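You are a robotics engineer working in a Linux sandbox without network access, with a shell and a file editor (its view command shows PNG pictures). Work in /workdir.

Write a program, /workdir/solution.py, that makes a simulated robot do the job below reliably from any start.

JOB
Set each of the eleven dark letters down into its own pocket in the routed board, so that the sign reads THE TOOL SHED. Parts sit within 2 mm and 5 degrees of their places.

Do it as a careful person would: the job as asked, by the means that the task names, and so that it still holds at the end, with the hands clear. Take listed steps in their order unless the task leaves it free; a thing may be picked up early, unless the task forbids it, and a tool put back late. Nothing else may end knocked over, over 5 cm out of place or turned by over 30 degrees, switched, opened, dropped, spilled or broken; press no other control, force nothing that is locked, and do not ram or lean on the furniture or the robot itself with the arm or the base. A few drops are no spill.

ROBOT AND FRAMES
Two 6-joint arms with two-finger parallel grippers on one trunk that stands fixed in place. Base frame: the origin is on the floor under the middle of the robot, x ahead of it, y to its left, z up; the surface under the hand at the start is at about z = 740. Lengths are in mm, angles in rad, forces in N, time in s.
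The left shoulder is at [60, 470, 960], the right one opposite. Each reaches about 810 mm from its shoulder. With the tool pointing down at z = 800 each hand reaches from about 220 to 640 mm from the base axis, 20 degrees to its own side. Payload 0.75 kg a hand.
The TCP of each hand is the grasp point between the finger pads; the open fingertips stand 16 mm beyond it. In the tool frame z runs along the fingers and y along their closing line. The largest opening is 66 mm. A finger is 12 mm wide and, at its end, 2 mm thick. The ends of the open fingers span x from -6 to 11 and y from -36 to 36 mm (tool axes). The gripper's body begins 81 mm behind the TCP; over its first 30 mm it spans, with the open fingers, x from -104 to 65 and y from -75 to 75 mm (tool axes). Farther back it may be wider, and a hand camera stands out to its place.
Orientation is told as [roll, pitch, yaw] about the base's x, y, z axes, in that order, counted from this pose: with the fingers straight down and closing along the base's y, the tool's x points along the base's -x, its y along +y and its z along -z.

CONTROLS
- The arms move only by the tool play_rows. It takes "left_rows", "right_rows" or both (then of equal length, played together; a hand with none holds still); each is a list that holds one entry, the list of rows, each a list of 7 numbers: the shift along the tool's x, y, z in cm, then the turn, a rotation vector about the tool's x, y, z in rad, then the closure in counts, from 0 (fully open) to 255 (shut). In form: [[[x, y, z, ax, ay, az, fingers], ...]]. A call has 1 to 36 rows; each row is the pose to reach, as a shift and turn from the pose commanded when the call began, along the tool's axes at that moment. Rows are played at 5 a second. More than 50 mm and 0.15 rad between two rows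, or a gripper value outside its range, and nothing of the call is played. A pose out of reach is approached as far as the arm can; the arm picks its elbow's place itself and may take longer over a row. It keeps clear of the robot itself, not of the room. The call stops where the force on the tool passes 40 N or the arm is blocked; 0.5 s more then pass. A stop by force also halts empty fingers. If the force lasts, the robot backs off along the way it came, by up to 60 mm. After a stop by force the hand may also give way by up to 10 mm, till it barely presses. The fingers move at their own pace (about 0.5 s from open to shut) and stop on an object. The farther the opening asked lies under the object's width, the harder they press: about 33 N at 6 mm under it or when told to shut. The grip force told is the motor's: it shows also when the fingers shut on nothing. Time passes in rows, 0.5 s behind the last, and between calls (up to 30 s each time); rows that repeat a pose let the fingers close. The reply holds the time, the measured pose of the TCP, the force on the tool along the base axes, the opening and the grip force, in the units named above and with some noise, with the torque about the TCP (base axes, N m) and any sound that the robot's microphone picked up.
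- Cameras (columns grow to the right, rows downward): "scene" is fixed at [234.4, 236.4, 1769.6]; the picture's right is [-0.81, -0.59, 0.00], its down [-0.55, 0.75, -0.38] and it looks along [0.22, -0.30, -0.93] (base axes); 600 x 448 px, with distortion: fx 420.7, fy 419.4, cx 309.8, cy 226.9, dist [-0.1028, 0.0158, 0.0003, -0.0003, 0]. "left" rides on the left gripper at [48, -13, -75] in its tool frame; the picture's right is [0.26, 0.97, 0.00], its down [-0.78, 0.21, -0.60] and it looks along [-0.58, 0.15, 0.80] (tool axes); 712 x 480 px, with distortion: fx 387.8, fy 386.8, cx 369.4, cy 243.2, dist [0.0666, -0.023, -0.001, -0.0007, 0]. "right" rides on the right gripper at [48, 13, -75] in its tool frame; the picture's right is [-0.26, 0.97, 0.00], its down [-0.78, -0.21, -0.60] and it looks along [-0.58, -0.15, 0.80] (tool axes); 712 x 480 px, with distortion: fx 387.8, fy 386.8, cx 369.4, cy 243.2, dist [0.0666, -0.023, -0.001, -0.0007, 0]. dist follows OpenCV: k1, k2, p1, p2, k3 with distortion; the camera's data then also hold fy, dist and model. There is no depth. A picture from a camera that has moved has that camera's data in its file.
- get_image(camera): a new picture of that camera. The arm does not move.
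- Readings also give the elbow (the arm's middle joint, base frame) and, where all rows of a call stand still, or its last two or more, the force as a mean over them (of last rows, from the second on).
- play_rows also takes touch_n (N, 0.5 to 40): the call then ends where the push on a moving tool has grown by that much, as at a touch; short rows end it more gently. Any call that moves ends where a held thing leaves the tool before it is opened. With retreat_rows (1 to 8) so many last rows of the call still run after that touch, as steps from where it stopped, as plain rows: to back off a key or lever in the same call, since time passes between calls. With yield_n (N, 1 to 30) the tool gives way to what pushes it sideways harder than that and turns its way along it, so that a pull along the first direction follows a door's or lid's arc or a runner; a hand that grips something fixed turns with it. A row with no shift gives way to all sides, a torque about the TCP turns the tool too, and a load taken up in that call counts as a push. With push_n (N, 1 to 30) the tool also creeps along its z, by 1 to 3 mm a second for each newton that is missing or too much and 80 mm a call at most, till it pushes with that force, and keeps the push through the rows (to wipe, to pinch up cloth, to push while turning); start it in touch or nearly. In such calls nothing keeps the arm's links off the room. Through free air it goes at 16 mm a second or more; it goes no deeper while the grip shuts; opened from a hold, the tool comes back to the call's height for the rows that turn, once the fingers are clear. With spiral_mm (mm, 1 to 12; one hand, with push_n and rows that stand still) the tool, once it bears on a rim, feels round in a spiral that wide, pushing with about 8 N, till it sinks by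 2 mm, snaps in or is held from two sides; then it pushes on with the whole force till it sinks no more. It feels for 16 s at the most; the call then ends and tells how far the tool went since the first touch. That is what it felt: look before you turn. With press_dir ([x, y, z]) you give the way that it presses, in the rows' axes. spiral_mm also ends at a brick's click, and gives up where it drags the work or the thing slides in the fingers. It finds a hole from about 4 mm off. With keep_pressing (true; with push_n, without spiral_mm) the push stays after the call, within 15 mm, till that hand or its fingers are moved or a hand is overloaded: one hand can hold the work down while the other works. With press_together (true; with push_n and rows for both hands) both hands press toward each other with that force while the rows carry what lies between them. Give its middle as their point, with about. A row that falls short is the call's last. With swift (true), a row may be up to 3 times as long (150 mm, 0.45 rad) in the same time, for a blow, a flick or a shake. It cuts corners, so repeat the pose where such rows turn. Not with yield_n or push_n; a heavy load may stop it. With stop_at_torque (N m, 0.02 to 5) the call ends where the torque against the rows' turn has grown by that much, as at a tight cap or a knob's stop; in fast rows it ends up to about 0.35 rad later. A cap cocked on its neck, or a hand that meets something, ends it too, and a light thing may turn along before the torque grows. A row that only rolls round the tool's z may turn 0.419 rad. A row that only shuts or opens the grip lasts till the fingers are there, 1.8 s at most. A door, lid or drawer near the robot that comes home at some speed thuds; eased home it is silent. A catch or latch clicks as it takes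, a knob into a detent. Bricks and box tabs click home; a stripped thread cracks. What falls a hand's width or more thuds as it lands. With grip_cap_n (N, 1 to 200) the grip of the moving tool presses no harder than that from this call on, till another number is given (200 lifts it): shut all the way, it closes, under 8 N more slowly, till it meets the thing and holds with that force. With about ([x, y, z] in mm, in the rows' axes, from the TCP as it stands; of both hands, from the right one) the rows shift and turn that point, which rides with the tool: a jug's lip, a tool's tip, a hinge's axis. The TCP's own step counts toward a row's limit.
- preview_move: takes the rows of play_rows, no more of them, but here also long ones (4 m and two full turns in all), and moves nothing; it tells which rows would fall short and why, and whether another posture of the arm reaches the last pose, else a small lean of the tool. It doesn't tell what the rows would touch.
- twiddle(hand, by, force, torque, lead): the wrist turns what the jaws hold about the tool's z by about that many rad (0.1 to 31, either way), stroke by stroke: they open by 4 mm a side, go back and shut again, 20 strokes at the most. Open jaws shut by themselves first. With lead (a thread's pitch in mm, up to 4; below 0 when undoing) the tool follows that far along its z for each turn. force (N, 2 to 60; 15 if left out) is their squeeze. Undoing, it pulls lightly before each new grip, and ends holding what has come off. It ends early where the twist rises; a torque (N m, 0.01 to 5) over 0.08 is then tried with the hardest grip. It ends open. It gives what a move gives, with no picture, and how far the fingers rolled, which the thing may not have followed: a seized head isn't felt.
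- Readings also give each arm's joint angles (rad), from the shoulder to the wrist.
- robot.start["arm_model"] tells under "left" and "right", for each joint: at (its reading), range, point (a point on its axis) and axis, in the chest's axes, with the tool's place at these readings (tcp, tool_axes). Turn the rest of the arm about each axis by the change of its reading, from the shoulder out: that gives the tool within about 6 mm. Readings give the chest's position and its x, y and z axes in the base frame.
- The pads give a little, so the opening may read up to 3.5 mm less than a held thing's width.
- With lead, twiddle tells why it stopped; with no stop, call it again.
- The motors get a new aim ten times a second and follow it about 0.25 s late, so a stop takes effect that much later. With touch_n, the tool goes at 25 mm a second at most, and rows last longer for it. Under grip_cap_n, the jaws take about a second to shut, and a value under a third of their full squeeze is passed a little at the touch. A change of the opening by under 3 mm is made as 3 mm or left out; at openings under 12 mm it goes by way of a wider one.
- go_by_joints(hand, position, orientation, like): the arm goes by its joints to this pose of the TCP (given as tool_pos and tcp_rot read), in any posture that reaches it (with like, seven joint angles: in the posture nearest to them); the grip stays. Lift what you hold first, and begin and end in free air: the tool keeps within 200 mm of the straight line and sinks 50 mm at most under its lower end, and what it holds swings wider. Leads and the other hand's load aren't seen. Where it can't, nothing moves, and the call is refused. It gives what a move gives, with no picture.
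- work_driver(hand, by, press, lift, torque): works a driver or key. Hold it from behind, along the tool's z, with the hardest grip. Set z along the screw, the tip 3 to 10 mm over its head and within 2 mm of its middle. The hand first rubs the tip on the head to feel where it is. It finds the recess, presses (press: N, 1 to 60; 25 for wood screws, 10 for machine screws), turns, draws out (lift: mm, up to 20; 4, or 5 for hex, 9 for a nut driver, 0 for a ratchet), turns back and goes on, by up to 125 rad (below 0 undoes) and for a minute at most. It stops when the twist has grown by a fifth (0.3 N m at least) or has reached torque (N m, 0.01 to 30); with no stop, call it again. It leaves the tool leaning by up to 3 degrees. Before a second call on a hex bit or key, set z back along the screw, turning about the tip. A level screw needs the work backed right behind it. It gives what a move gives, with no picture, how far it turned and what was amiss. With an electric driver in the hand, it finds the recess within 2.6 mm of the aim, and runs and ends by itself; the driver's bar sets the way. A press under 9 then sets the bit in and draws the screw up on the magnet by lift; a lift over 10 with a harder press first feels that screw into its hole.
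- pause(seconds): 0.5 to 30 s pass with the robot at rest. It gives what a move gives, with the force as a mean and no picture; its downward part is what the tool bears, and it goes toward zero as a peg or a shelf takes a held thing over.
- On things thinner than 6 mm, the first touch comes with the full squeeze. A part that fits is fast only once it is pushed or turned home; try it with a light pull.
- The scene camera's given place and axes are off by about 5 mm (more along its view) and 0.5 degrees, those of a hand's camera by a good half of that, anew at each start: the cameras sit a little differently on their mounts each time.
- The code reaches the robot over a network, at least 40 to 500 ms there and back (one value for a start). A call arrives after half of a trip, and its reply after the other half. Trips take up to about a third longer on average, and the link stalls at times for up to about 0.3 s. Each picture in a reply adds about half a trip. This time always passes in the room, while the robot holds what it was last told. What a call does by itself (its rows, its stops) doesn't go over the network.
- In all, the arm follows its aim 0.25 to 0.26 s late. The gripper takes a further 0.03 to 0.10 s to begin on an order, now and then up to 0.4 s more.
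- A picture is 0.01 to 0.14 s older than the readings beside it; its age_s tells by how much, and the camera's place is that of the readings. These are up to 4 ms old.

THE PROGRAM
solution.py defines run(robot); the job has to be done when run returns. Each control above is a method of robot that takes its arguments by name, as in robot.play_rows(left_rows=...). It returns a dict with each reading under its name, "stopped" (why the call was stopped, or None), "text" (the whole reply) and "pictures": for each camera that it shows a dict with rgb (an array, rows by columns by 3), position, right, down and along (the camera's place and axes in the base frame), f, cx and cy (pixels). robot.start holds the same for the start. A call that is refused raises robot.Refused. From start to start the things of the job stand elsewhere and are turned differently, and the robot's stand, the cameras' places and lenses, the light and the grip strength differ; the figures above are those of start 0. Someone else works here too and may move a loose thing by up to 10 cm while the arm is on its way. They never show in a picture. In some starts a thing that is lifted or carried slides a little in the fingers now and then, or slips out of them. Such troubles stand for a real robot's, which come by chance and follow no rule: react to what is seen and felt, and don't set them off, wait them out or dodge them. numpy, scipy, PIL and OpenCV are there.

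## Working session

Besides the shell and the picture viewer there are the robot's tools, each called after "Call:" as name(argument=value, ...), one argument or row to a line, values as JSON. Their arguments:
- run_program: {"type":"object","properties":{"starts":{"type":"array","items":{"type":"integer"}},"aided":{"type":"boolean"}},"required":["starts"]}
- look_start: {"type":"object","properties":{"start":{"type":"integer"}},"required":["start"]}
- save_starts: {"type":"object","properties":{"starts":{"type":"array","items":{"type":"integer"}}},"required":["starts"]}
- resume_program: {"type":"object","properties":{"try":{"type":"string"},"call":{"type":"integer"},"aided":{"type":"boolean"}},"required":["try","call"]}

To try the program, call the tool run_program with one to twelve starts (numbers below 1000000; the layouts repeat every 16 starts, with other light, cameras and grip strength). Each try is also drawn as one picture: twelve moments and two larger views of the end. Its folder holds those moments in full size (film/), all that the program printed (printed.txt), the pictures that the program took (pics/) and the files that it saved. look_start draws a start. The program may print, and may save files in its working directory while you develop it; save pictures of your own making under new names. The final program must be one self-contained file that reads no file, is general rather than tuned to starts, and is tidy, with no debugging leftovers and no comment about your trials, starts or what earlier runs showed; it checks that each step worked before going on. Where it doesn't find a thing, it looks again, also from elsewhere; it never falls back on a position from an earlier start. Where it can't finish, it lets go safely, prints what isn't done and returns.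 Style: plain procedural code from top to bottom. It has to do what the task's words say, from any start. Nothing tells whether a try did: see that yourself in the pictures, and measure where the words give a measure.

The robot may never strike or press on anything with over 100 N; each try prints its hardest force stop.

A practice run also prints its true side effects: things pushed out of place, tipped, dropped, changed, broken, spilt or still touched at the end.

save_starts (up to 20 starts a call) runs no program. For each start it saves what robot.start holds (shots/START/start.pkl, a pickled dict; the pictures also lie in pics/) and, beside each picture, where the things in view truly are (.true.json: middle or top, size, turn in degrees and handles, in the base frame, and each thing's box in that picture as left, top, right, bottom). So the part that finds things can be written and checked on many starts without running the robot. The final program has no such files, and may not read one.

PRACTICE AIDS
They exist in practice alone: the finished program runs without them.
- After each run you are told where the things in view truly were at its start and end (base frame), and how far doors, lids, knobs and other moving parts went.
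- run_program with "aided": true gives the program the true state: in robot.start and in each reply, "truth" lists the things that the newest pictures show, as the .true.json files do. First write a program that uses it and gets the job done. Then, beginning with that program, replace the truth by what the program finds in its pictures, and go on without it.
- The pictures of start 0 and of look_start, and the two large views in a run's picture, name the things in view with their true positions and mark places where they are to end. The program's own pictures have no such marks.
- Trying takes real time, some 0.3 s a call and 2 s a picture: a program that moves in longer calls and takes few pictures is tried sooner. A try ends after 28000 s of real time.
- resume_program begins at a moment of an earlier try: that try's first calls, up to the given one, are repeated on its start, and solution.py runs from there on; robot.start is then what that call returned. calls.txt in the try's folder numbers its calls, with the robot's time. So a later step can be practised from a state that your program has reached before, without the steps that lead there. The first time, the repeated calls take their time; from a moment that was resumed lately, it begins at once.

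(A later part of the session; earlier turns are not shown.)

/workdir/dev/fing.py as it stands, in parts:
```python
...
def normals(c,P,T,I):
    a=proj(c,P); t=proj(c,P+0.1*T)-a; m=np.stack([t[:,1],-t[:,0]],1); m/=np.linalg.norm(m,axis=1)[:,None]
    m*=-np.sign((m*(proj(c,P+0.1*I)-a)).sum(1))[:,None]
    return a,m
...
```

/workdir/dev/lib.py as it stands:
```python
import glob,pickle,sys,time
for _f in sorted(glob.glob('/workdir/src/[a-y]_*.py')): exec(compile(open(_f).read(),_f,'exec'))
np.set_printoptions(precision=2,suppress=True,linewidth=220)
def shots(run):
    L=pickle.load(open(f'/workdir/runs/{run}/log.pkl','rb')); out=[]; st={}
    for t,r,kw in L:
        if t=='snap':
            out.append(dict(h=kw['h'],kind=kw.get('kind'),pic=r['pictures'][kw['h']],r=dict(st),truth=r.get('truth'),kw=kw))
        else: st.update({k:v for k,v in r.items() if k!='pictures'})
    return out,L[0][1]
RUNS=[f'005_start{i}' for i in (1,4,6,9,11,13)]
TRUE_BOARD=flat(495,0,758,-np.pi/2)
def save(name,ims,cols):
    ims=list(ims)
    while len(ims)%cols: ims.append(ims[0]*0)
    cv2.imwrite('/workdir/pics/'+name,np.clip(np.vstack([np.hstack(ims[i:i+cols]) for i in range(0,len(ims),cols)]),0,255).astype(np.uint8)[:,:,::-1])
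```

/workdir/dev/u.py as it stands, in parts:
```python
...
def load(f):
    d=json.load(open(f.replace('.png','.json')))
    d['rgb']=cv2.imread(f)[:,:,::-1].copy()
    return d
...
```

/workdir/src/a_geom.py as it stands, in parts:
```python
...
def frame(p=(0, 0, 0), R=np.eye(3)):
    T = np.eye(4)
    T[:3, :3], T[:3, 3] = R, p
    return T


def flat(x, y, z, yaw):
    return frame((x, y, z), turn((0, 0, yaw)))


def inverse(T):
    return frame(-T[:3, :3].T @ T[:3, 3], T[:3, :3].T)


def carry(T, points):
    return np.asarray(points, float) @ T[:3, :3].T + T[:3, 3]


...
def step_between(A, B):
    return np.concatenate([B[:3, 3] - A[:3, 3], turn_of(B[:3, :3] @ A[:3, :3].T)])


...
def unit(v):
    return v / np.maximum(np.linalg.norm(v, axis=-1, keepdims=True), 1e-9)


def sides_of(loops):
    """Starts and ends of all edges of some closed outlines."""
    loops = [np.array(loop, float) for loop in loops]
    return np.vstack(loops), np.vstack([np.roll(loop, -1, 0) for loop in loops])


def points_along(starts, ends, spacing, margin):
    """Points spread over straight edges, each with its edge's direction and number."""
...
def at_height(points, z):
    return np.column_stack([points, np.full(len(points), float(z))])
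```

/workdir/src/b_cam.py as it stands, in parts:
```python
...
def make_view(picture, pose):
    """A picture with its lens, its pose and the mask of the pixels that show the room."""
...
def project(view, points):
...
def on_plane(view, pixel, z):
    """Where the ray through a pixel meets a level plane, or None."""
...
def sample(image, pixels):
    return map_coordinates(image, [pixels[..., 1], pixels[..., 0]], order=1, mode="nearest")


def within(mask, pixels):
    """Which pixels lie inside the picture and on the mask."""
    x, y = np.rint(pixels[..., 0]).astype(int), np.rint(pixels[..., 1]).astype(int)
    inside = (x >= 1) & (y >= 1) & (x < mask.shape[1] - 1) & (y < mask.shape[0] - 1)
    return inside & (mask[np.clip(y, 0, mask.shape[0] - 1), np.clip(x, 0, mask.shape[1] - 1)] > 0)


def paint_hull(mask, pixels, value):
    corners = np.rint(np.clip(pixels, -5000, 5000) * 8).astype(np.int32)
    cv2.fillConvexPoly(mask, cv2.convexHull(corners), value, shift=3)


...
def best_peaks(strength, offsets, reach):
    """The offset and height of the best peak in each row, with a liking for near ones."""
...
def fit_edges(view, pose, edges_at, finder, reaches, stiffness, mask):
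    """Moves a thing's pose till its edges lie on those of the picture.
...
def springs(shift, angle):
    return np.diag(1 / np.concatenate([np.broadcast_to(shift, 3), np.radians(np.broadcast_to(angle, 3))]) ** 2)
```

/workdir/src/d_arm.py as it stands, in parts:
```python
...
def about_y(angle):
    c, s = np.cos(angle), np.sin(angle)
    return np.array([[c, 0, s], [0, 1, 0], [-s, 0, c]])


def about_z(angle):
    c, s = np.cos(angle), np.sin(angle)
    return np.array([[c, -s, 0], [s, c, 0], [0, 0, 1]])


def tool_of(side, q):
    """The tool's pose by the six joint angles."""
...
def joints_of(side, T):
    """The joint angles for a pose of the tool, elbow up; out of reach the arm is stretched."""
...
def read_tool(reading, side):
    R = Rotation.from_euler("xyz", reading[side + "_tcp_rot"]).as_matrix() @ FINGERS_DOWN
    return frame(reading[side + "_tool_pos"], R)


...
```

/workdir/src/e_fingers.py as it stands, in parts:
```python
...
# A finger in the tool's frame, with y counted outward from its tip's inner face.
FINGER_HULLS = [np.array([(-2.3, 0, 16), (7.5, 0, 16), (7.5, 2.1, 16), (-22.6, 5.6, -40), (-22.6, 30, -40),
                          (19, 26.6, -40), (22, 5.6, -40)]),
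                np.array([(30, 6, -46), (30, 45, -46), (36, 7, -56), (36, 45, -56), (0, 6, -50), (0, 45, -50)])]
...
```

View /workdir/pics/a.png

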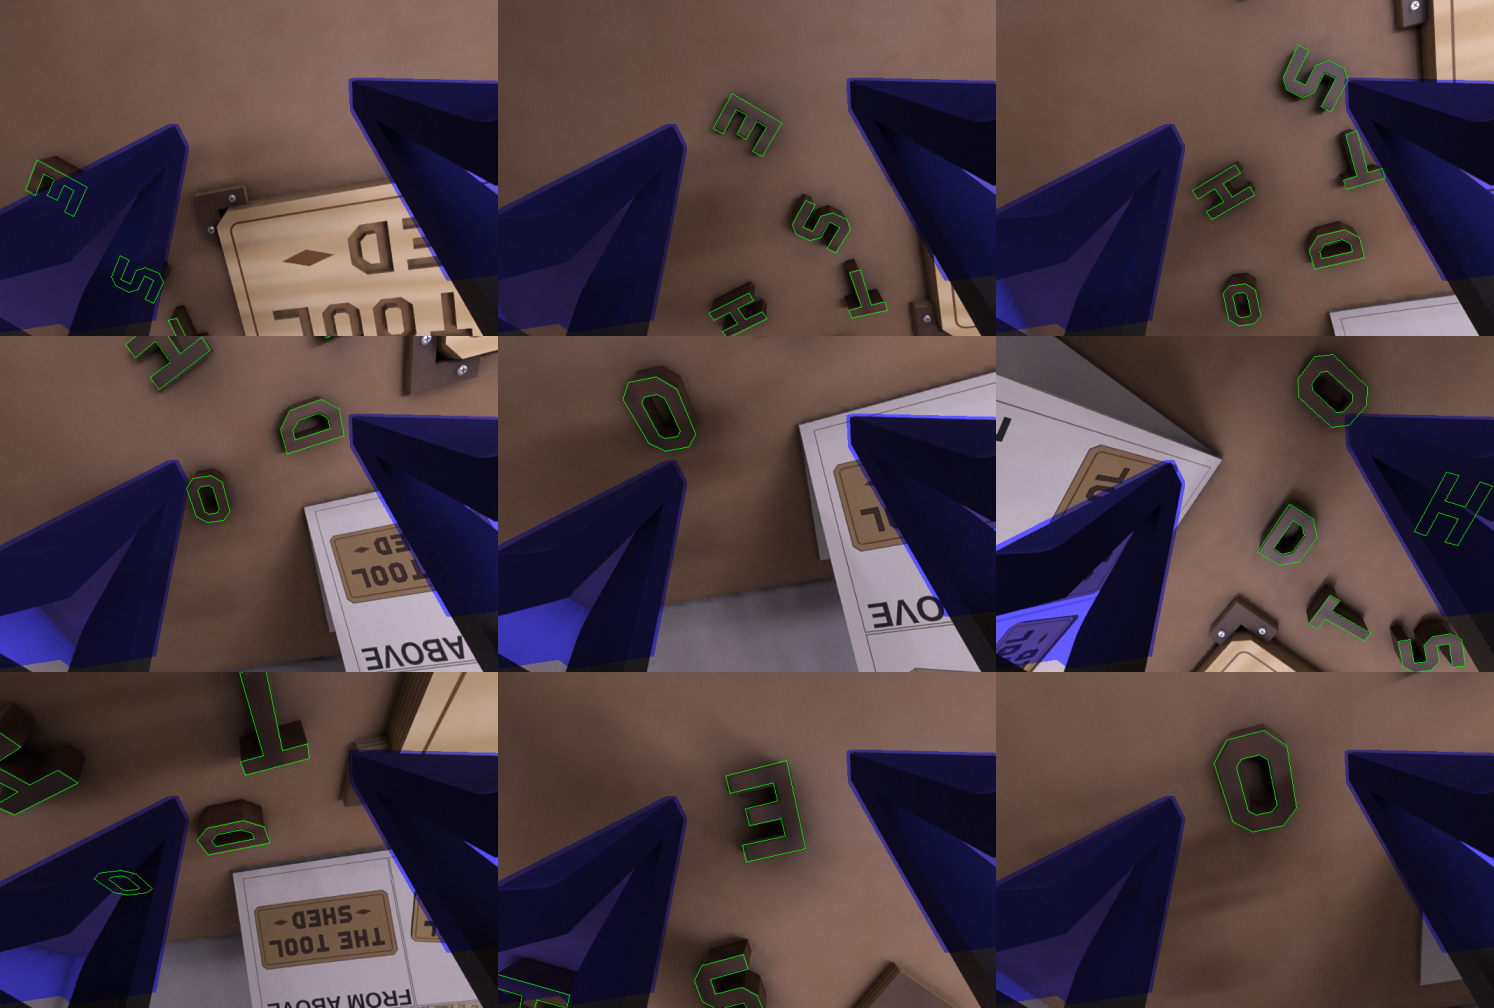

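```bash
cd /workdir/dev; python3 - <<'EOF'
s=open('../src/e_fingers.py').read()
s=s.replace("(-22.6, 5.6, -40), (-22.6, 30, -40),\n                          (19, 26.6, -40), (22, 5.6, -40)]","(-26.2, 6.6, -50), (-26.2, 32, -50),\n                          (19, 26.6, -40), (22, 5.6, -40), (15, 6.6, -58)]")
open('../src/e_fingers.py','w').write(s)
EOF
python3 t6.py >/dev/null; cat > t8.py <<'EOF'
from lib import *
DS=pickle.load(open('ds.pkl','rb'))
def sil(v,k,T,top):
    m=np.zeros((480,712),np.uint8)
    loops=[project(v,carry(T,at_height(np.array(l),9))) for l in OUTLINES[k]]
    if min(l.min() for l in loops)<-1000: return m
    cv2.fillPoly(m,[np.rint(l*8).astype(np.int32) for l in loops],1,shift=3)
    if not top:
        for a,b in zip(*sides_of(OUTLINES[k])):
            paint_hull(m,project(v,carry(T,[(*a,9),(*b,9),(*a,-9),(*b,-9)])),1)
    return m
pan={}
for d in DS:
    v=make_view(d['pic'],d['pose']); A=np.zeros((480,712),np.uint8); Tp=A.copy()
    for t in d['all']:
        if 'letter' not in t['name']: continue
        if d['run']=='005_start9' and t['centre'][:2]==[647,260]: continue
        T=flat(*t['centre'],np.radians(t['yaw'])); A|=sil(v,t['name'][0].upper(),T,0); Tp|=sil(v,t['name'][0].upper(),T,1)
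    L=np.log(cv2.GaussianBlur(v['rgb'],(0,0),1.2)+4)
    F=np.stack([L[...,0]-L[...,1],L[...,1]-L[...,2],L[...,1]],-1)
    dist=cv2.distanceTransform(1-A,cv2.DIST_L2,3); fr=d['free']>0
    near=(dist>4)&(dist<20)&fr; far=(dist>20)&(dist<60)&fr
    if far.sum()<1000: continue
    ref=np.median(F[far],0); F=F-ref
    k=np.ones((5,5)); top=(cv2.erode(Tp,k)>0)&fr; side=(cv2.erode(A-Tp,k)>0)&fr
    P=pan.setdefault((d['run'],d['h']),np.zeros((3,400,330),np.float32))
    for c,m in ((1,near),(0,top),(2,side)):
        f=F[m]; P[c,:200]+=np.histogram2d(-f[:,0],f[:,1],(200,330),((-.45,.25),(-.6,.55)))[0]
        P[c,200:]+=np.histogram2d(-(f[:,0]*.8-f[:,1]*.6),f[:,2],(200,330),((-.4,.2),(-2.5,.5)))[0]
ims=[]
for k,P in pan.items():
    im=np.clip(np.log1p(P)*55,0,255).transpose(1,2,0).copy(); im[[128,333]]=90; im[:200,172]=90; im[200:,275]=90; im[0]=255; im[:,0]=255; ims.append(im)
save('a.png',ims[:12],6)
EOF
python3 t8.py
```

```text
(no output)
```

View /workdir/pics/a.png

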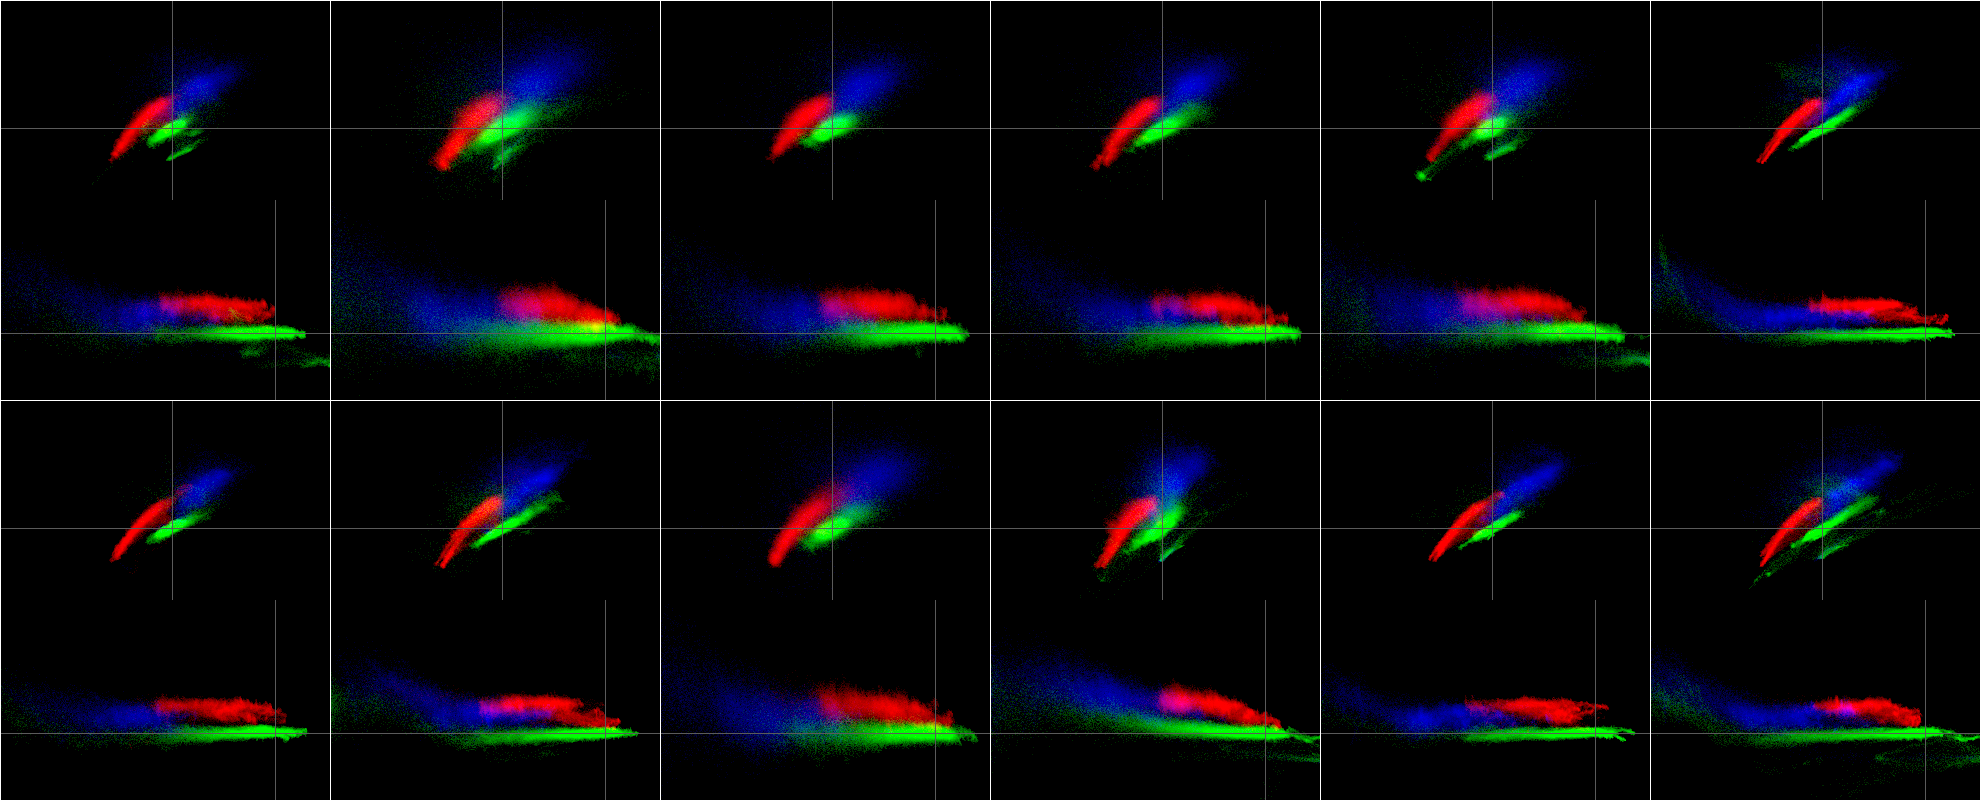

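```bash
cd /workdir/src; cat > f_letters.py <<'EOF'
# ---------------------------------------------------------------- seeing the letters

def letter_model(kind):
    """A letter's outline edges, and points on all edges of the solid."""
    starts, ends = sides_of(OUTLINES[kind])
    points, ways, _ = points_along(starts, ends, 2.0, 0.8)
    befores = np.vstack([np.roll(loop, 1, 0) for loop in OUTLINES[kind]])
    corner_ways = unit(unit(ends - starts) + unit(starts - befores))
    heights = np.linspace(-6.5, 6.5, 6)
    outward = np.vstack([ways, ways] + [corner_ways] * len(heights))[:, ::-1] * (1, -1)
    return {"starts": starts, "ends": ends, "outward": outward,
            "points": np.vstack([at_height(points, THICK / 2), at_height(points, -THICK / 2)]
                                + [at_height(starts, z) for z in heights]),
            "ways": np.vstack([at_height(ways, 0)] * 2 + [np.tile((0, 0, 1.0), (len(starts) * len(heights), 1))]),
            "corners": np.vstack([at_height(starts, THICK / 2), at_height(starts, -THICK / 2)])}


MODELS = {kind: letter_model(kind) for kind in OUTLINES}


def cross2(a, b):
    return a[..., 0] * b[..., 1] - a[..., 1] * b[..., 0]


def visible_edges(view, kind, pose):
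    """The points on a letter's edges that the letter itself doesn't hide."""
    model = MODELS[kind]
    points = model["points"]
    rays = carry(inverse(pose), view["pose"][:3, 3]) - points
    walls = (model["ends"] - model["starts"])[None]
    to_wall = model["starts"][None] - (points[:, :2] + 0.05 * model["outward"])[:, None]
    slant = cross2(rays[:, None], walls) + 1e-9
    on_ray, on_wall = cross2(to_wall, walls) / slant, cross2(to_wall, rays[:, None]) / slant
    height = points[:, 2:] + on_ray * rays[:, 2:]
    hidden = ((on_ray > 0) & (on_wall >= 0) & (on_wall <= 1) & (np.abs(height) < THICK / 2)).any(1)
    return points[~hidden], model["ways"][~hidden]


def paint_letter(mask, kind, pixels, value=1):
    """Paints a letter's silhouette from the pixels of its corners."""
    corners = np.rint(np.clip(pixels, -5000, 5000) * 8).astype(np.int32).reshape(2, -1, 2)
    loops = np.split(corners, np.cumsum([len(loop) for loop in OUTLINES[kind]])[:-1], 1)
    cv2.fillPoly(mask, [np.ascontiguousarray(loop[0]) for loop in loops], value, shift=3)
    for top, bottom in loops:
        for wall in np.stack([top, np.roll(top, -1, 0), np.roll(bottom, -1, 0), bottom], 1):
            cv2.fillConvexPoly(mask, wall, value, shift=3)


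def silhouette(view, kind, pose):
    mask = np.zeros_like(view["free"])
    pixels = project(view, carry(pose, MODELS[kind]["corners"]))
    if pixels.min() > -5000:
        paint_letter(mask, kind, pixels)
    return mask


def grown(mask, margin):
    return cv2.dilate(mask, cv2.getStructuringElement(cv2.MORPH_ELLIPSE, (2 * margin + 1,) * 2))


def find_colour_edges(view, pixels, normals, reach):
    """Offsets to edges of any kind in brightness or colour, and weights for them."""
    if "tints" not in view:
        r, g, b = np.moveaxis(cv2.GaussianBlur(view["rgb"], (0, 0), 0.8), 2, 0)
        view["tints"] = [(r + g + b) / 3, 1.2 * (r - g), 1.2 * (g - b)]
    offsets = np.arange(-reach - 1.5, reach + 1.51, 0.5)
    across = pixels[:, None] + offsets[:, None] * normals[:, None]
    spots = across + np.array([-1.5, 0, 1.5])[:, None, None, None] * (normals[:, ::-1] * (1, -1))[:, None]
    profile = np.array([sample(tint, spots).mean(0) for tint in view["tints"]])
    change = np.linalg.norm(profile[..., 4:] - profile[..., :-4], axis=0) / (profile[0].mean(1, keepdims=True) + 15)
    found, height = best_peaks(change, offsets[2:-2], reach)
    return found, np.clip((height - 0.035) / 0.06, 0, 1)


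def fit_letter(view, kind, guess, reaches, stiffness, mask=None):
    return fit_edges(view, guess, lambda pose: visible_edges(view, kind, pose), find_colour_edges,
                     reaches, stiffness, view["free"] if mask is None else mask)


def hues(view):
    light = np.log(cv2.GaussianBlur(view["rgb"], (0, 0), 1.5) + 4)
    return np.stack([light[..., 0] - light[..., 1], light[..., 1] - light[..., 2], light[..., 1]], -1)


def letter_likeness(view, table_hue):
    """From -1 for table or board to 1 for a letter, which is redder and darker; 0 on the fingers."""
    red, yellow, light = np.moveaxis(hues(view) - table_hue, 2, 0)
    evidence = (red - 0.64 * yellow - 0.05) / 0.03 + 2 * np.clip(-light - 0.9, 0, 1) - 6 * np.clip(light, 0, 1)
    return (np.clip(evidence, -1, 1) * view["free"]).astype(np.float32)


def pixels_per_mm(view, point):
    return view["focal"][0] / max(20.0, (point - view["pose"][:3, 3]) @ view["pose"][:3, 2])


def match_silhouettes(view, likeness, spot, floor, shapes, reach):
    """Poses at which the silhouettes of the shapes cover most letter pixels near a spot on a level floor.

    A shape is a kind of letter with the attitude that it rests in.
    """
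    zoom = 1.0 / pixels_per_mm(view, spot)
    middle, half = project(view, spot), 42
    size = 2 * (half + reach) + 1
    warp = np.column_stack([np.eye(2) * zoom, half + reach - zoom * middle])
    patch = cv2.warpAffine(cv2.GaussianBlur(likeness, (0, 0), 0.4 / zoom), warp, (size, size))
    matches = []
    for kind, attitude in shapes:
        corners = MODELS[kind]["corners"] @ attitude.T
        z = floor - corners[:, 2].min()
        centre = on_plane(view, middle, z)
        if centre is None:
            continue
        alike = kind in HALF_TURN_ALIKE and abs(attitude[2, 2]) > 0.9
        yaws = np.radians(np.arange(0, 180 if alike else 360, 10))
        scores, places = [], []
        for yaw in yaws:
            stamp = np.zeros((2 * half + 1,) * 2, np.float32)
            paint_letter(stamp, kind, (project(view, corners @ about_z(yaw).T + centre) - middle) * zoom + half)
            _, score, _, place = cv2.minMaxLoc(cv2.matchTemplate(patch, stamp, cv2.TM_CCORR))
            scores.append(score)
            places.append(on_plane(view, middle + (np.array(place) - reach) / zoom, z))
        for i, score in enumerate(scores):
            if score >= max(scores[i - 1], scores[(i + 1) % len(scores)]) and places[i] is not None:
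                matches.append((score, kind, frame(places[i], about_z(yaws[i]) @ attitude)))
    return sorted(matches, key=lambda match: -match[0])


def judge_letter(view, likeness, kind, guess, stiffness):
    """Fits a letter near a guess and tells how well it explains the picture."""
    scale = pixels_per_mm(view, guess[:3, 3])
    reaches = [max(2.0, round(scale * mm)) for mm in (3, 2.2, 1.5, 1, 0.7, 0.5)]
    mask = view["free"] & (likeness != 0)
    pose, share, count = fit_letter(view, kind, guess, reaches, stiffness, mask)
    inside = silhouette(view, kind, pose)
    rim = (grown(inside, int(3 * scale) + 2) > grown(inside, 1)) & (mask > 0)
    covered = likeness[(inside & mask) > 0]
    outline = project(view, carry(pose, MODELS[kind]["points"]))
    fill = covered.mean() if len(covered) else -1.0
    spill = np.clip(likeness[rim], 0, 1).mean() if rim.any() else 1.0
    return {"kind": kind, "pose": pose, "edges": share, "fill": fill, "scale": scale,
            "seen": float(within(mask, outline).mean()), "score": share + 0.5 * fill - spill}


RESTING = springs((8, 8, 0.4), (0.2, 0.2, 10))
FACE_UP = [(kind, np.eye(3)) for kind in OUTLINES]


def identify(view, likeness, spot, floor, shapes, reach):
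    """The letter that best explains the picture near a spot, with its lead over other readings."""
    matches = match_silhouettes(view, likeness, spot, floor, shapes, reach)
    matches = [match for match in matches[:14] if match[0] > max(60, 0.7 * matches[0][0])]
    fits = sorted((judge_letter(view, likeness, kind, pose, RESTING) for _, kind, pose in matches),
                  key=lambda fit: -fit["score"])
    if not fits:
        return None
    rivals = [fit["score"] for fit in fits if fit["kind"] != fits[0]["kind"]
              or misfit(fit["kind"], fit["pose"], fits[0]["pose"])[1] > np.radians(20)]
    return dict(fits[0], lead=fits[0]["score"] - max(rivals + [0.0]))


def symmetries(kind):
    """The turns that leave a letter looking the same."""
    turns = [np.eye(3)]
    if kind in HALF_TURN_ALIKE:
        turns.append(np.diag([-1.0, -1.0, 1.0]))
    if kind in "THO":
        turns.append(np.diag([-1.0, 1.0, -1.0]))
    if kind in "EDHO":
        turns.append(np.diag([1.0, -1.0, -1.0]))
    return [frame(R=R) for R in turns]


def misfit(kind, pose, goal):
    """How far a letter is from a pose, in mm and in rad."""
    angle = min(np.linalg.norm(step_between(pose @ same, goal)[3:]) for same in symmetries(kind))
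    return np.linalg.norm(pose[:3, 3] - goal[:3, 3]), angle


EOF
cd ../dev; cat > t9.py <<'EOF'
from lib import *
DS=pickle.load(open('ds.pkl','rb'))
def table_mask(v,B):
    u,w=np.meshgrid(np.arange(290,800,8.),np.arange(-460,460,8.))
    P=np.stack([u.ravel(),w.ravel(),np.full(u.size,740.)],1); b=carry(inverse(B),P)
    P=P[((abs(b[:,0])>215)|(abs(b[:,1])>115))&((P[:,0]<630)|(abs(P[:,1])>300))]
    px=project(v,P); return px[within(v['free'],px)]
R=[]
for i,d in enumerate(DS):
    if i%int(sys.argv[1]): continue
    v=make_view(d['pic'],d['pose']); v['free']=d['free']
    px=np.rint(table_mask(v,TRUE_BOARD)).astype(int)
    if len(px)<30: print('few'); continue
    hue=np.median(hues(v)[px[:,1],px[:,0]],0); lk=letter_likeness(v,hue)
    for t in d['all']:
        if 'letter' not in t['name']: continue
        if d['run']=='005_start9' and t['centre'][:2]==[647,260]: continue
        k=t['name'][0].upper(); T=flat(*t['centre'],np.radians(t['yaw']))
        seen=within(v['free'],project(v,carry(T,MODELS[k]['points']))).mean()
        if seen<0.75 or pixels_per_mm(v,T[:3,3])<1: continue
        t0=time.time(); f=identify(v,lk,T[:3,3]+[3,-4,0],740,FACE_UP,14)
        if f is None: print(i,k,'none'); continue
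        e=misfit(k,f['pose'],T); ok=f['kind']==k and e[0]<2.5 and e[1]<0.06
        ray=unit(T[:3,3]-v['pose'][:3,3])
        R.append((ok,f['score'],f['lead'],f['edges'],f['fill'],e[0],np.degrees(e[1]),f['scale'],seen,np.degrees(np.arccos(-ray[2])),time.time()-t0))
        if not ok or f['score']<0.7: print(i,d['run'],d['kind'],k,f['kind'],np.array(R[-1]))
R=np.array(R); print(len(R),R[:,0].mean()); print(np.percentile(R[R[:,0]>0],[1,5,50,95,99],axis=0))
EOF
time python3 t9.py 2
```

```text
2 H none
2 L none
6 H none
16 T none
16 D none
22 005_start1 pre D D [ 0.    0.61  0.03  0.42  0.59  8.77  0.17  3.29  0.93 31.47  0.21]
42 S none
70 T none
74 H none
84 T none
84 H none
88 S none
few
104 S none
120 H none
122 005_start13 pre O O [ 1.    0.6   0.26  0.53  0.47  0.88  0.34  3.23  1.   21.47  0.21]
126 005_start13 survey E L [0.   0.85 0.05 0.63 0.58 1.82 0.31 1.76 1.   4.55 0.14]
130 005_start13 survey O T [ 0.    0.27  0.01  0.25  0.09  3.17  3.    1.74  1.   20.62  0.15]
134 005_start13 pre S S [ 0.    0.41  0.17  0.31  0.22  6.08  1.17  3.31  0.96 33.32  0.21]
106 0.9622641509433962
[[ 1.    0.71  0.06  0.59  0.31  0.26  0.08  1.39  0.8   5.88  0.13]
 [ 1.    0.82  0.16  0.62  0.45  0.33  0.11  1.42  0.87 10.71  0.14]
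 [ 1.    1.07  0.33  0.75  0.71  0.82  0.33  1.77  1.   32.08  0.17]
 [ 1.    1.25  0.97  0.87  0.89  1.6   0.63  3.23  1.   55.18  0.26]
 [ 1.    1.28  1.1   0.89  0.92  1.91  0.96  3.44  1.   63.76  0.28]]
real	0m22.360s
user	0m22.448s
sys	0m0.108s
```

```bash
cd /workdir/dev; cat > t10.py <<'EOF'
from lib import *
DS=pickle.load(open('ds.pkl','rb'))
exec(open('t9.py').read().split('R=[]')[0].split("'rb'))")[1])
ims=[]
for i in map(int,sys.argv[1:]):
    d=DS[i]; v=make_view(d['pic'],d['pose']); v['free']=d['free']
    px=np.rint(table_mask(v,TRUE_BOARD)).astype(int)
    hue=np.median(hues(v)[px[:,1],px[:,0]],0); lk=letter_likeness(v,hue); print(i,len(px),hue)
    ims+=[cv2.resize(x,None,fx=.5,fy=.5,interpolation=cv2.INTER_AREA) for x in (v['rgb'],np.repeat(128+127*lk[...,None],3,2))]
save('a.png',ims,4)
EOF
python3 t10.py 2 16 22 42 70 84 126 130 134 122
```

```text
2 1006 [0.23 0.31 4.68]
16 619 [0.22 0.28 4.35]
22 2096 [0.19 0.26 4.78]
42 891 [0.24 0.3  4.71]
70 993 [0.26 0.32 4.88]
84 667 [0.28 0.33 4.24]
126 1082 [0.27 0.36 4.49]
130 603 [0.26 0.34 4.55]
134 2367 [0.23 0.32 4.84]
122 569 [0.24 0.3  4.75]
```

View /workdir/pics/a.png

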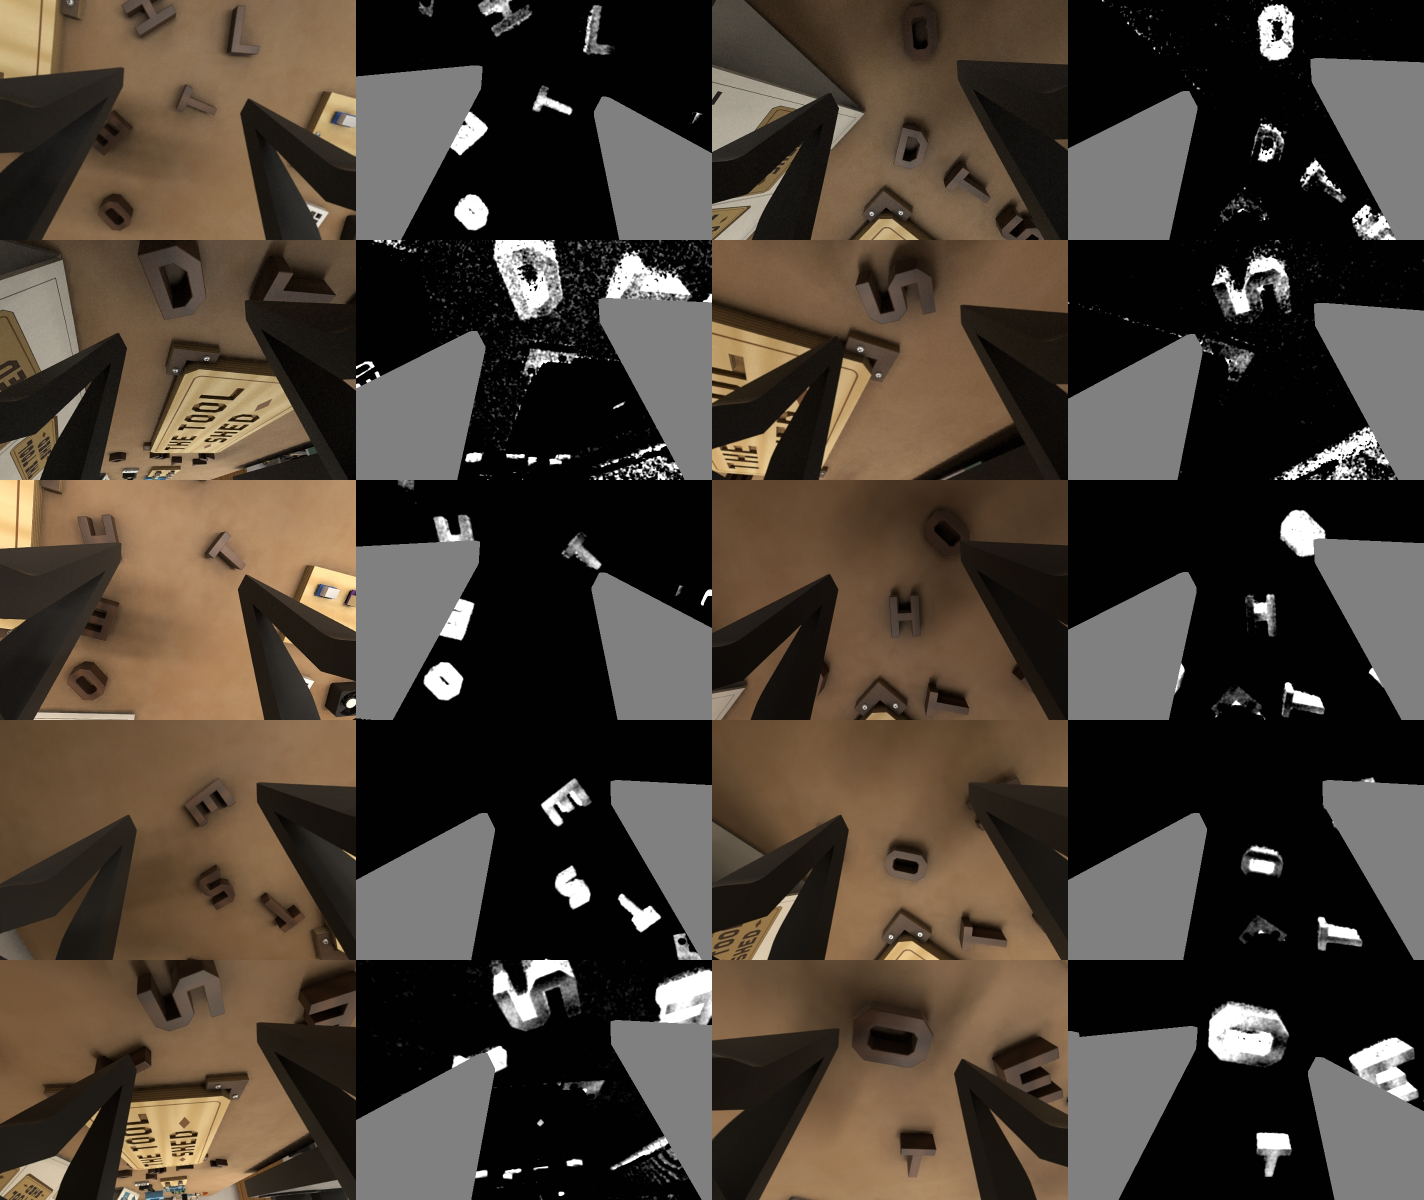

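```bash
cd /workdir/dev; cat > t11.py <<'EOF'
from lib import *
from scipy.optimize import minimize
DS=pickle.load(open('ds.pkl','rb'))
exec(open('t9.py').read().split('R=[]')[0].split("'rb'))")[1])
rng=np.random.default_rng(0)
def local(H,px):
    def basis(p):
        x,y=(p[...,0]-356)/356,(p[...,1]-240)/356
        return np.stack([1+0*x,x,y,x*x,x*y,y*y],-1)
    val=H[px[:,1],px[:,0]]; A=basis(px); c=np.zeros((6,3)); c[0]=np.median(val,0)
    for it in range(5):
        r=(val-A@c)/(0.03,0.05,0.25); w=1/(1+(r**2).sum(1))**2
        c=np.linalg.solve((A.T*w)@A+np.diag([0,1,1,1,1,1])*w.sum()*0.003,(A.T*w)@val)
    g=np.stack(np.meshgrid(np.arange(712),np.arange(480)),-1)
    return basis(g)@c
X=[];Y=[];XL=[]
for d in DS:
    v=make_view(d['pic'],d['pose']); v['free']=d['free']; A=np.zeros((480,712),np.uint8)
    for t in d['all']:
        if 'letter' not in t['name']: continue
        if d['run']=='005_start9' and t['centre'][:2]==[647,260]: continue
        T=flat(*t['centre'],np.radians(t['yaw']))
        if pixels_per_mm(v,T[:3,3])>1.2: A|=silhouette(v,t['name'][0].upper(),T)
    px=np.rint(table_mask(v,TRUE_BOARD)).astype(int)
    if len(px)<30: continue
    H=hues(v); F=H-np.median(H[px[:,1],px[:,0]],0); FL=H-local(H,px)
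    dist=cv2.distanceTransform(1-A,cv2.DIST_L2,3); fr=d['free']>0
    for m,y in (((dist>3)&(dist<25)&fr,0),((cv2.erode(A,np.ones((5,5)))>0)&fr,1)):
        i=np.flatnonzero(m)
        if len(i)<100: continue
        i=rng.choice(i,500); X.append(F.reshape(-1,3)[i]); XL.append(FL.reshape(-1,3)[i]); Y+= [y]*500
Y=np.array(Y)*2-1
for name,X in (('global',np.vstack(X)),('local',np.vstack(XL))):
    r,y,l=X.T
    old=(r-.64*y-.05)/.03+2*np.clip(-l-.9,0,1)-6*np.clip(l,0,1)
    print(name,'old err',np.mean(old[Y>0]<0),np.mean(old[Y<0]>0))
    def ev(w): return np.maximum(w[0]*r*30+w[1]*y*30+w[2]*l+w[3],w[4]*r*30+w[5]*y*30+w[6]*l+w[7])-6*np.clip(l-0.2,0,1)
    res=minimize(lambda w:np.mean(1/(1+np.exp(np.clip(Y*ev(w),-30,30))))+0.001*(w**2).sum()/10+0.1*np.mean(np.logaddexp(0,-Y*ev(w))),[1,-.64,-1,-2,0,-.8,-2,-4.],method='BFGS')
    e=ev(res.x); print(res.x,np.mean(e[Y>0]<0),np.mean(e[Y<0]>0))
    k=(e[Y>0]<0).reshape(-1,500).mean(1); print(np.sort(k)[-8:], np.sort((e[Y<0]>0).reshape(-1,500).mean(1))[-8:])
EOF
time python3 t11.py
```

```text
global old err 0.10150375939849623 0.012857142857142857
[ 4.38 -1.73 -0.84 -5.91  3.64 -3.68 -0.31 -6.41] 0.017473684210526315 0.015849624060150377
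[0.05 0.05 0.05 0.05 0.05 0.06 0.06 0.07] [0.07 0.08 0.08 0.08 0.09 0.09 0.14 0.17]
local old err 0.1135187969924812 0.010887218045112782
[ 4.39 -1.68 -1.02 -5.65  3.48 -3.79 -0.33 -6.1 ] 0.014736842105263158 0.014721804511278195
[0.04 0.04 0.05 0.06 0.06 0.07 0.07 0.08] [0.06 0.06 0.08 0.08 0.08 0.09 0.09 0.1 ]
real	0m7.989s
user	0m7.741s
sys	0m0.415s
```

```bash
cd /workdir/dev; python3 - <<'EOF'
s=open('../src/f_letters.py').read()
s=s.replace("""    evidence = (red - 0.64 * yellow - 0.05) / 0.03 + 2 * np.clip(-light - 0.9, 0, 1) - 6 * np.clip(light, 0, 1)
""","""    matt, glossy = red - 0.4 * yellow - 0.007 * light - 0.047, red - yellow - 0.06
    evidence = np.maximum(matt, glossy) / 0.025 - 20 * np.clip(light - 0.15, 0, 1)
""").replace("which is redder and darker; 0 on the fingers","which is less yellow; 0 on the fingers")
open('../src/f_letters.py','w').write(s)
EOF
time python3 t9.py 1
```

```text
few
253 1.0
[[ 1.    0.81  0.09  0.53  0.63  0.25  0.05  1.34  0.77  3.95  0.13]
 [ 1.    0.88  0.19  0.56  0.68  0.33  0.08  1.4   0.82  7.47  0.14]
 [ 1.    1.11  0.35  0.73  0.81  0.8   0.33  1.77  1.   31.12  0.18]
 [ 1.    1.27  1.09  0.86  0.91  1.61  0.9   3.2   1.   57.79  0.26]
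 [ 1.    1.31  1.17  0.89  0.94  1.89  1.36  3.41  1.   65.13  0.29]]
real	0m49.326s
user	0m49.394s
sys	0m0.124s
```

```bash
cd /workdir/dev; cat > t12.py <<'EOF'
from lib import *
rows=[]
for run in RUNS:
    L=pickle.load(open(f'/workdir/runs/{run}/log.pkl','rb')); prev={}
    for t,r,kw in L:
        if t in('play','goj'):
            h=kw['h']; qc=joints_of(h,frame(*kw['cmd'])); q=joints_of(h,read_tool(r,h))
            if h in prev and t=='play': rows.append((run,h,qc,q,qc-prev[h]))
            prev[h]=qc
def grav(q):
    R=tool_of('left',q)[:3,:3]; fore=about_z(q[0])@about_y(q[1]+q[2]); rad=about_z(q[0])[:,0]
    a5=(fore@about_z(q[3]))[:,1]
    return np.array([np.sin(q[1]+.196),np.sin(q[1]+q[2]),R[:,2]@rad,np.cross(R[:,2],[0,0,-1])@fore[:,2],np.cross(R[:,2],[0,0,-1])@a5])
G=np.array([grav(r[3]) for r in rows]); E=np.array([r[3]-r[2] for r in rows])*1000; D=np.array([r[4] for r in rows])
key=np.array([r[0]+r[1] for r in rows])
for j,cols in enumerate([[],[0,1,2],[1,2],[3],[4],[]]):
    m=abs(D[:,j])>(0.05 if j==1 else 0.03); s=np.sign(D[m,j])
    A=np.column_stack([G[m][:,cols],np.ones(m.sum()),s]+([s*G[m,0]] if j in(1,2) else []))
    x=np.linalg.lstsq(A,E[m,j],rcond=None)[0]; res=E[m,j]-A@x
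    print(j,m.sum(),x,'rms',res.std(),'per-arm fric',np.array([np.mean((res*s)[key[m]==k]) for k in sorted(set(key))]),'bias',np.array([np.mean(res[key[m]==k]) for k in sorted(set(key))]))
EOF
python3 t12.py
```

```text
0 292 [ 0.19 -3.13] rms 1.9789254897014956 per-arm fric [-0.1   0.43 -0.18 -0.67 -0.06 -0.1   0.28  0.28  0.08  0.58  0.12 -0.56] bias [ 0.25  0.35  0.59 -0.83 -0.62  0.21 -0.17  0.28  0.3  -0.1   0.25 -0.43]
1 421 [ 11.54  18.67   5.43   0.2  -10.12 -15.35] rms 4.610447613317078 per-arm fric [-0.51  1.7   0.94 -0.87 -1.89 -1.05 -0.42  0.95  0.43 -0.04  0.7  -0.31] bias [ 0.15  1.65  1.46 -1.06 -1.23  1.73  0.02 -1.22 -0.48  0.12  0.38 -1.5 ]
2 437 [  7.72  -5.2    0.04 -10.45   1.  ] rms 10.1896535274848 per-arm fric [-3.71  0.74  4.02 -1.43 -1.57  2.56 -0.35 -1.07 -0.15  0.34 -0.58 -0.43] bias [ 0.02 -2.39 -6.03  1.57  4.69 -1.11  1.08 -0.23  1.91 -0.07 -0.69  2.31]
3 374 [ 9.46 -0.26 -2.92] rms 3.4156750210754687 per-arm fric [-0.32  1.01  0.1  -0.21  1.04 -0.47  0.26  1.1  -2.26 -0.14 -0.14 -0.09] bias [ 1.9  -1.49 -1.59 -0.83 -0.31  0.16 -0.29 -0.76  1.44  0.53  0.01  1.23]
4 489 [ 6.75 -1.05 -5.47] rms 5.842241808479049 per-arm fric [-1.18  0.88  1.33  0.98 -0.96  0.02  0.01 -0.55 -0.69 -1.2  -0.08  1.02] bias [-0.16  1.19  1.91 -0.37 -2.71  0.08 -0.32  1.31 -0.63  0.11  0.6  -1.08]
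5 430 [ 0.27 -5.62] rms 4.184500082617536 per-arm fric [ 0.62  0.45 -1.4  -0.36  0.76  0.43 -0.29 -0.21 -0.29  0.19  0.16 -0.31] bias [-1.11  0.57  2.09 -0.35  0.46 -0.42  0.31  0.23 -0.8  -0.94  0.86 -1.05]
```

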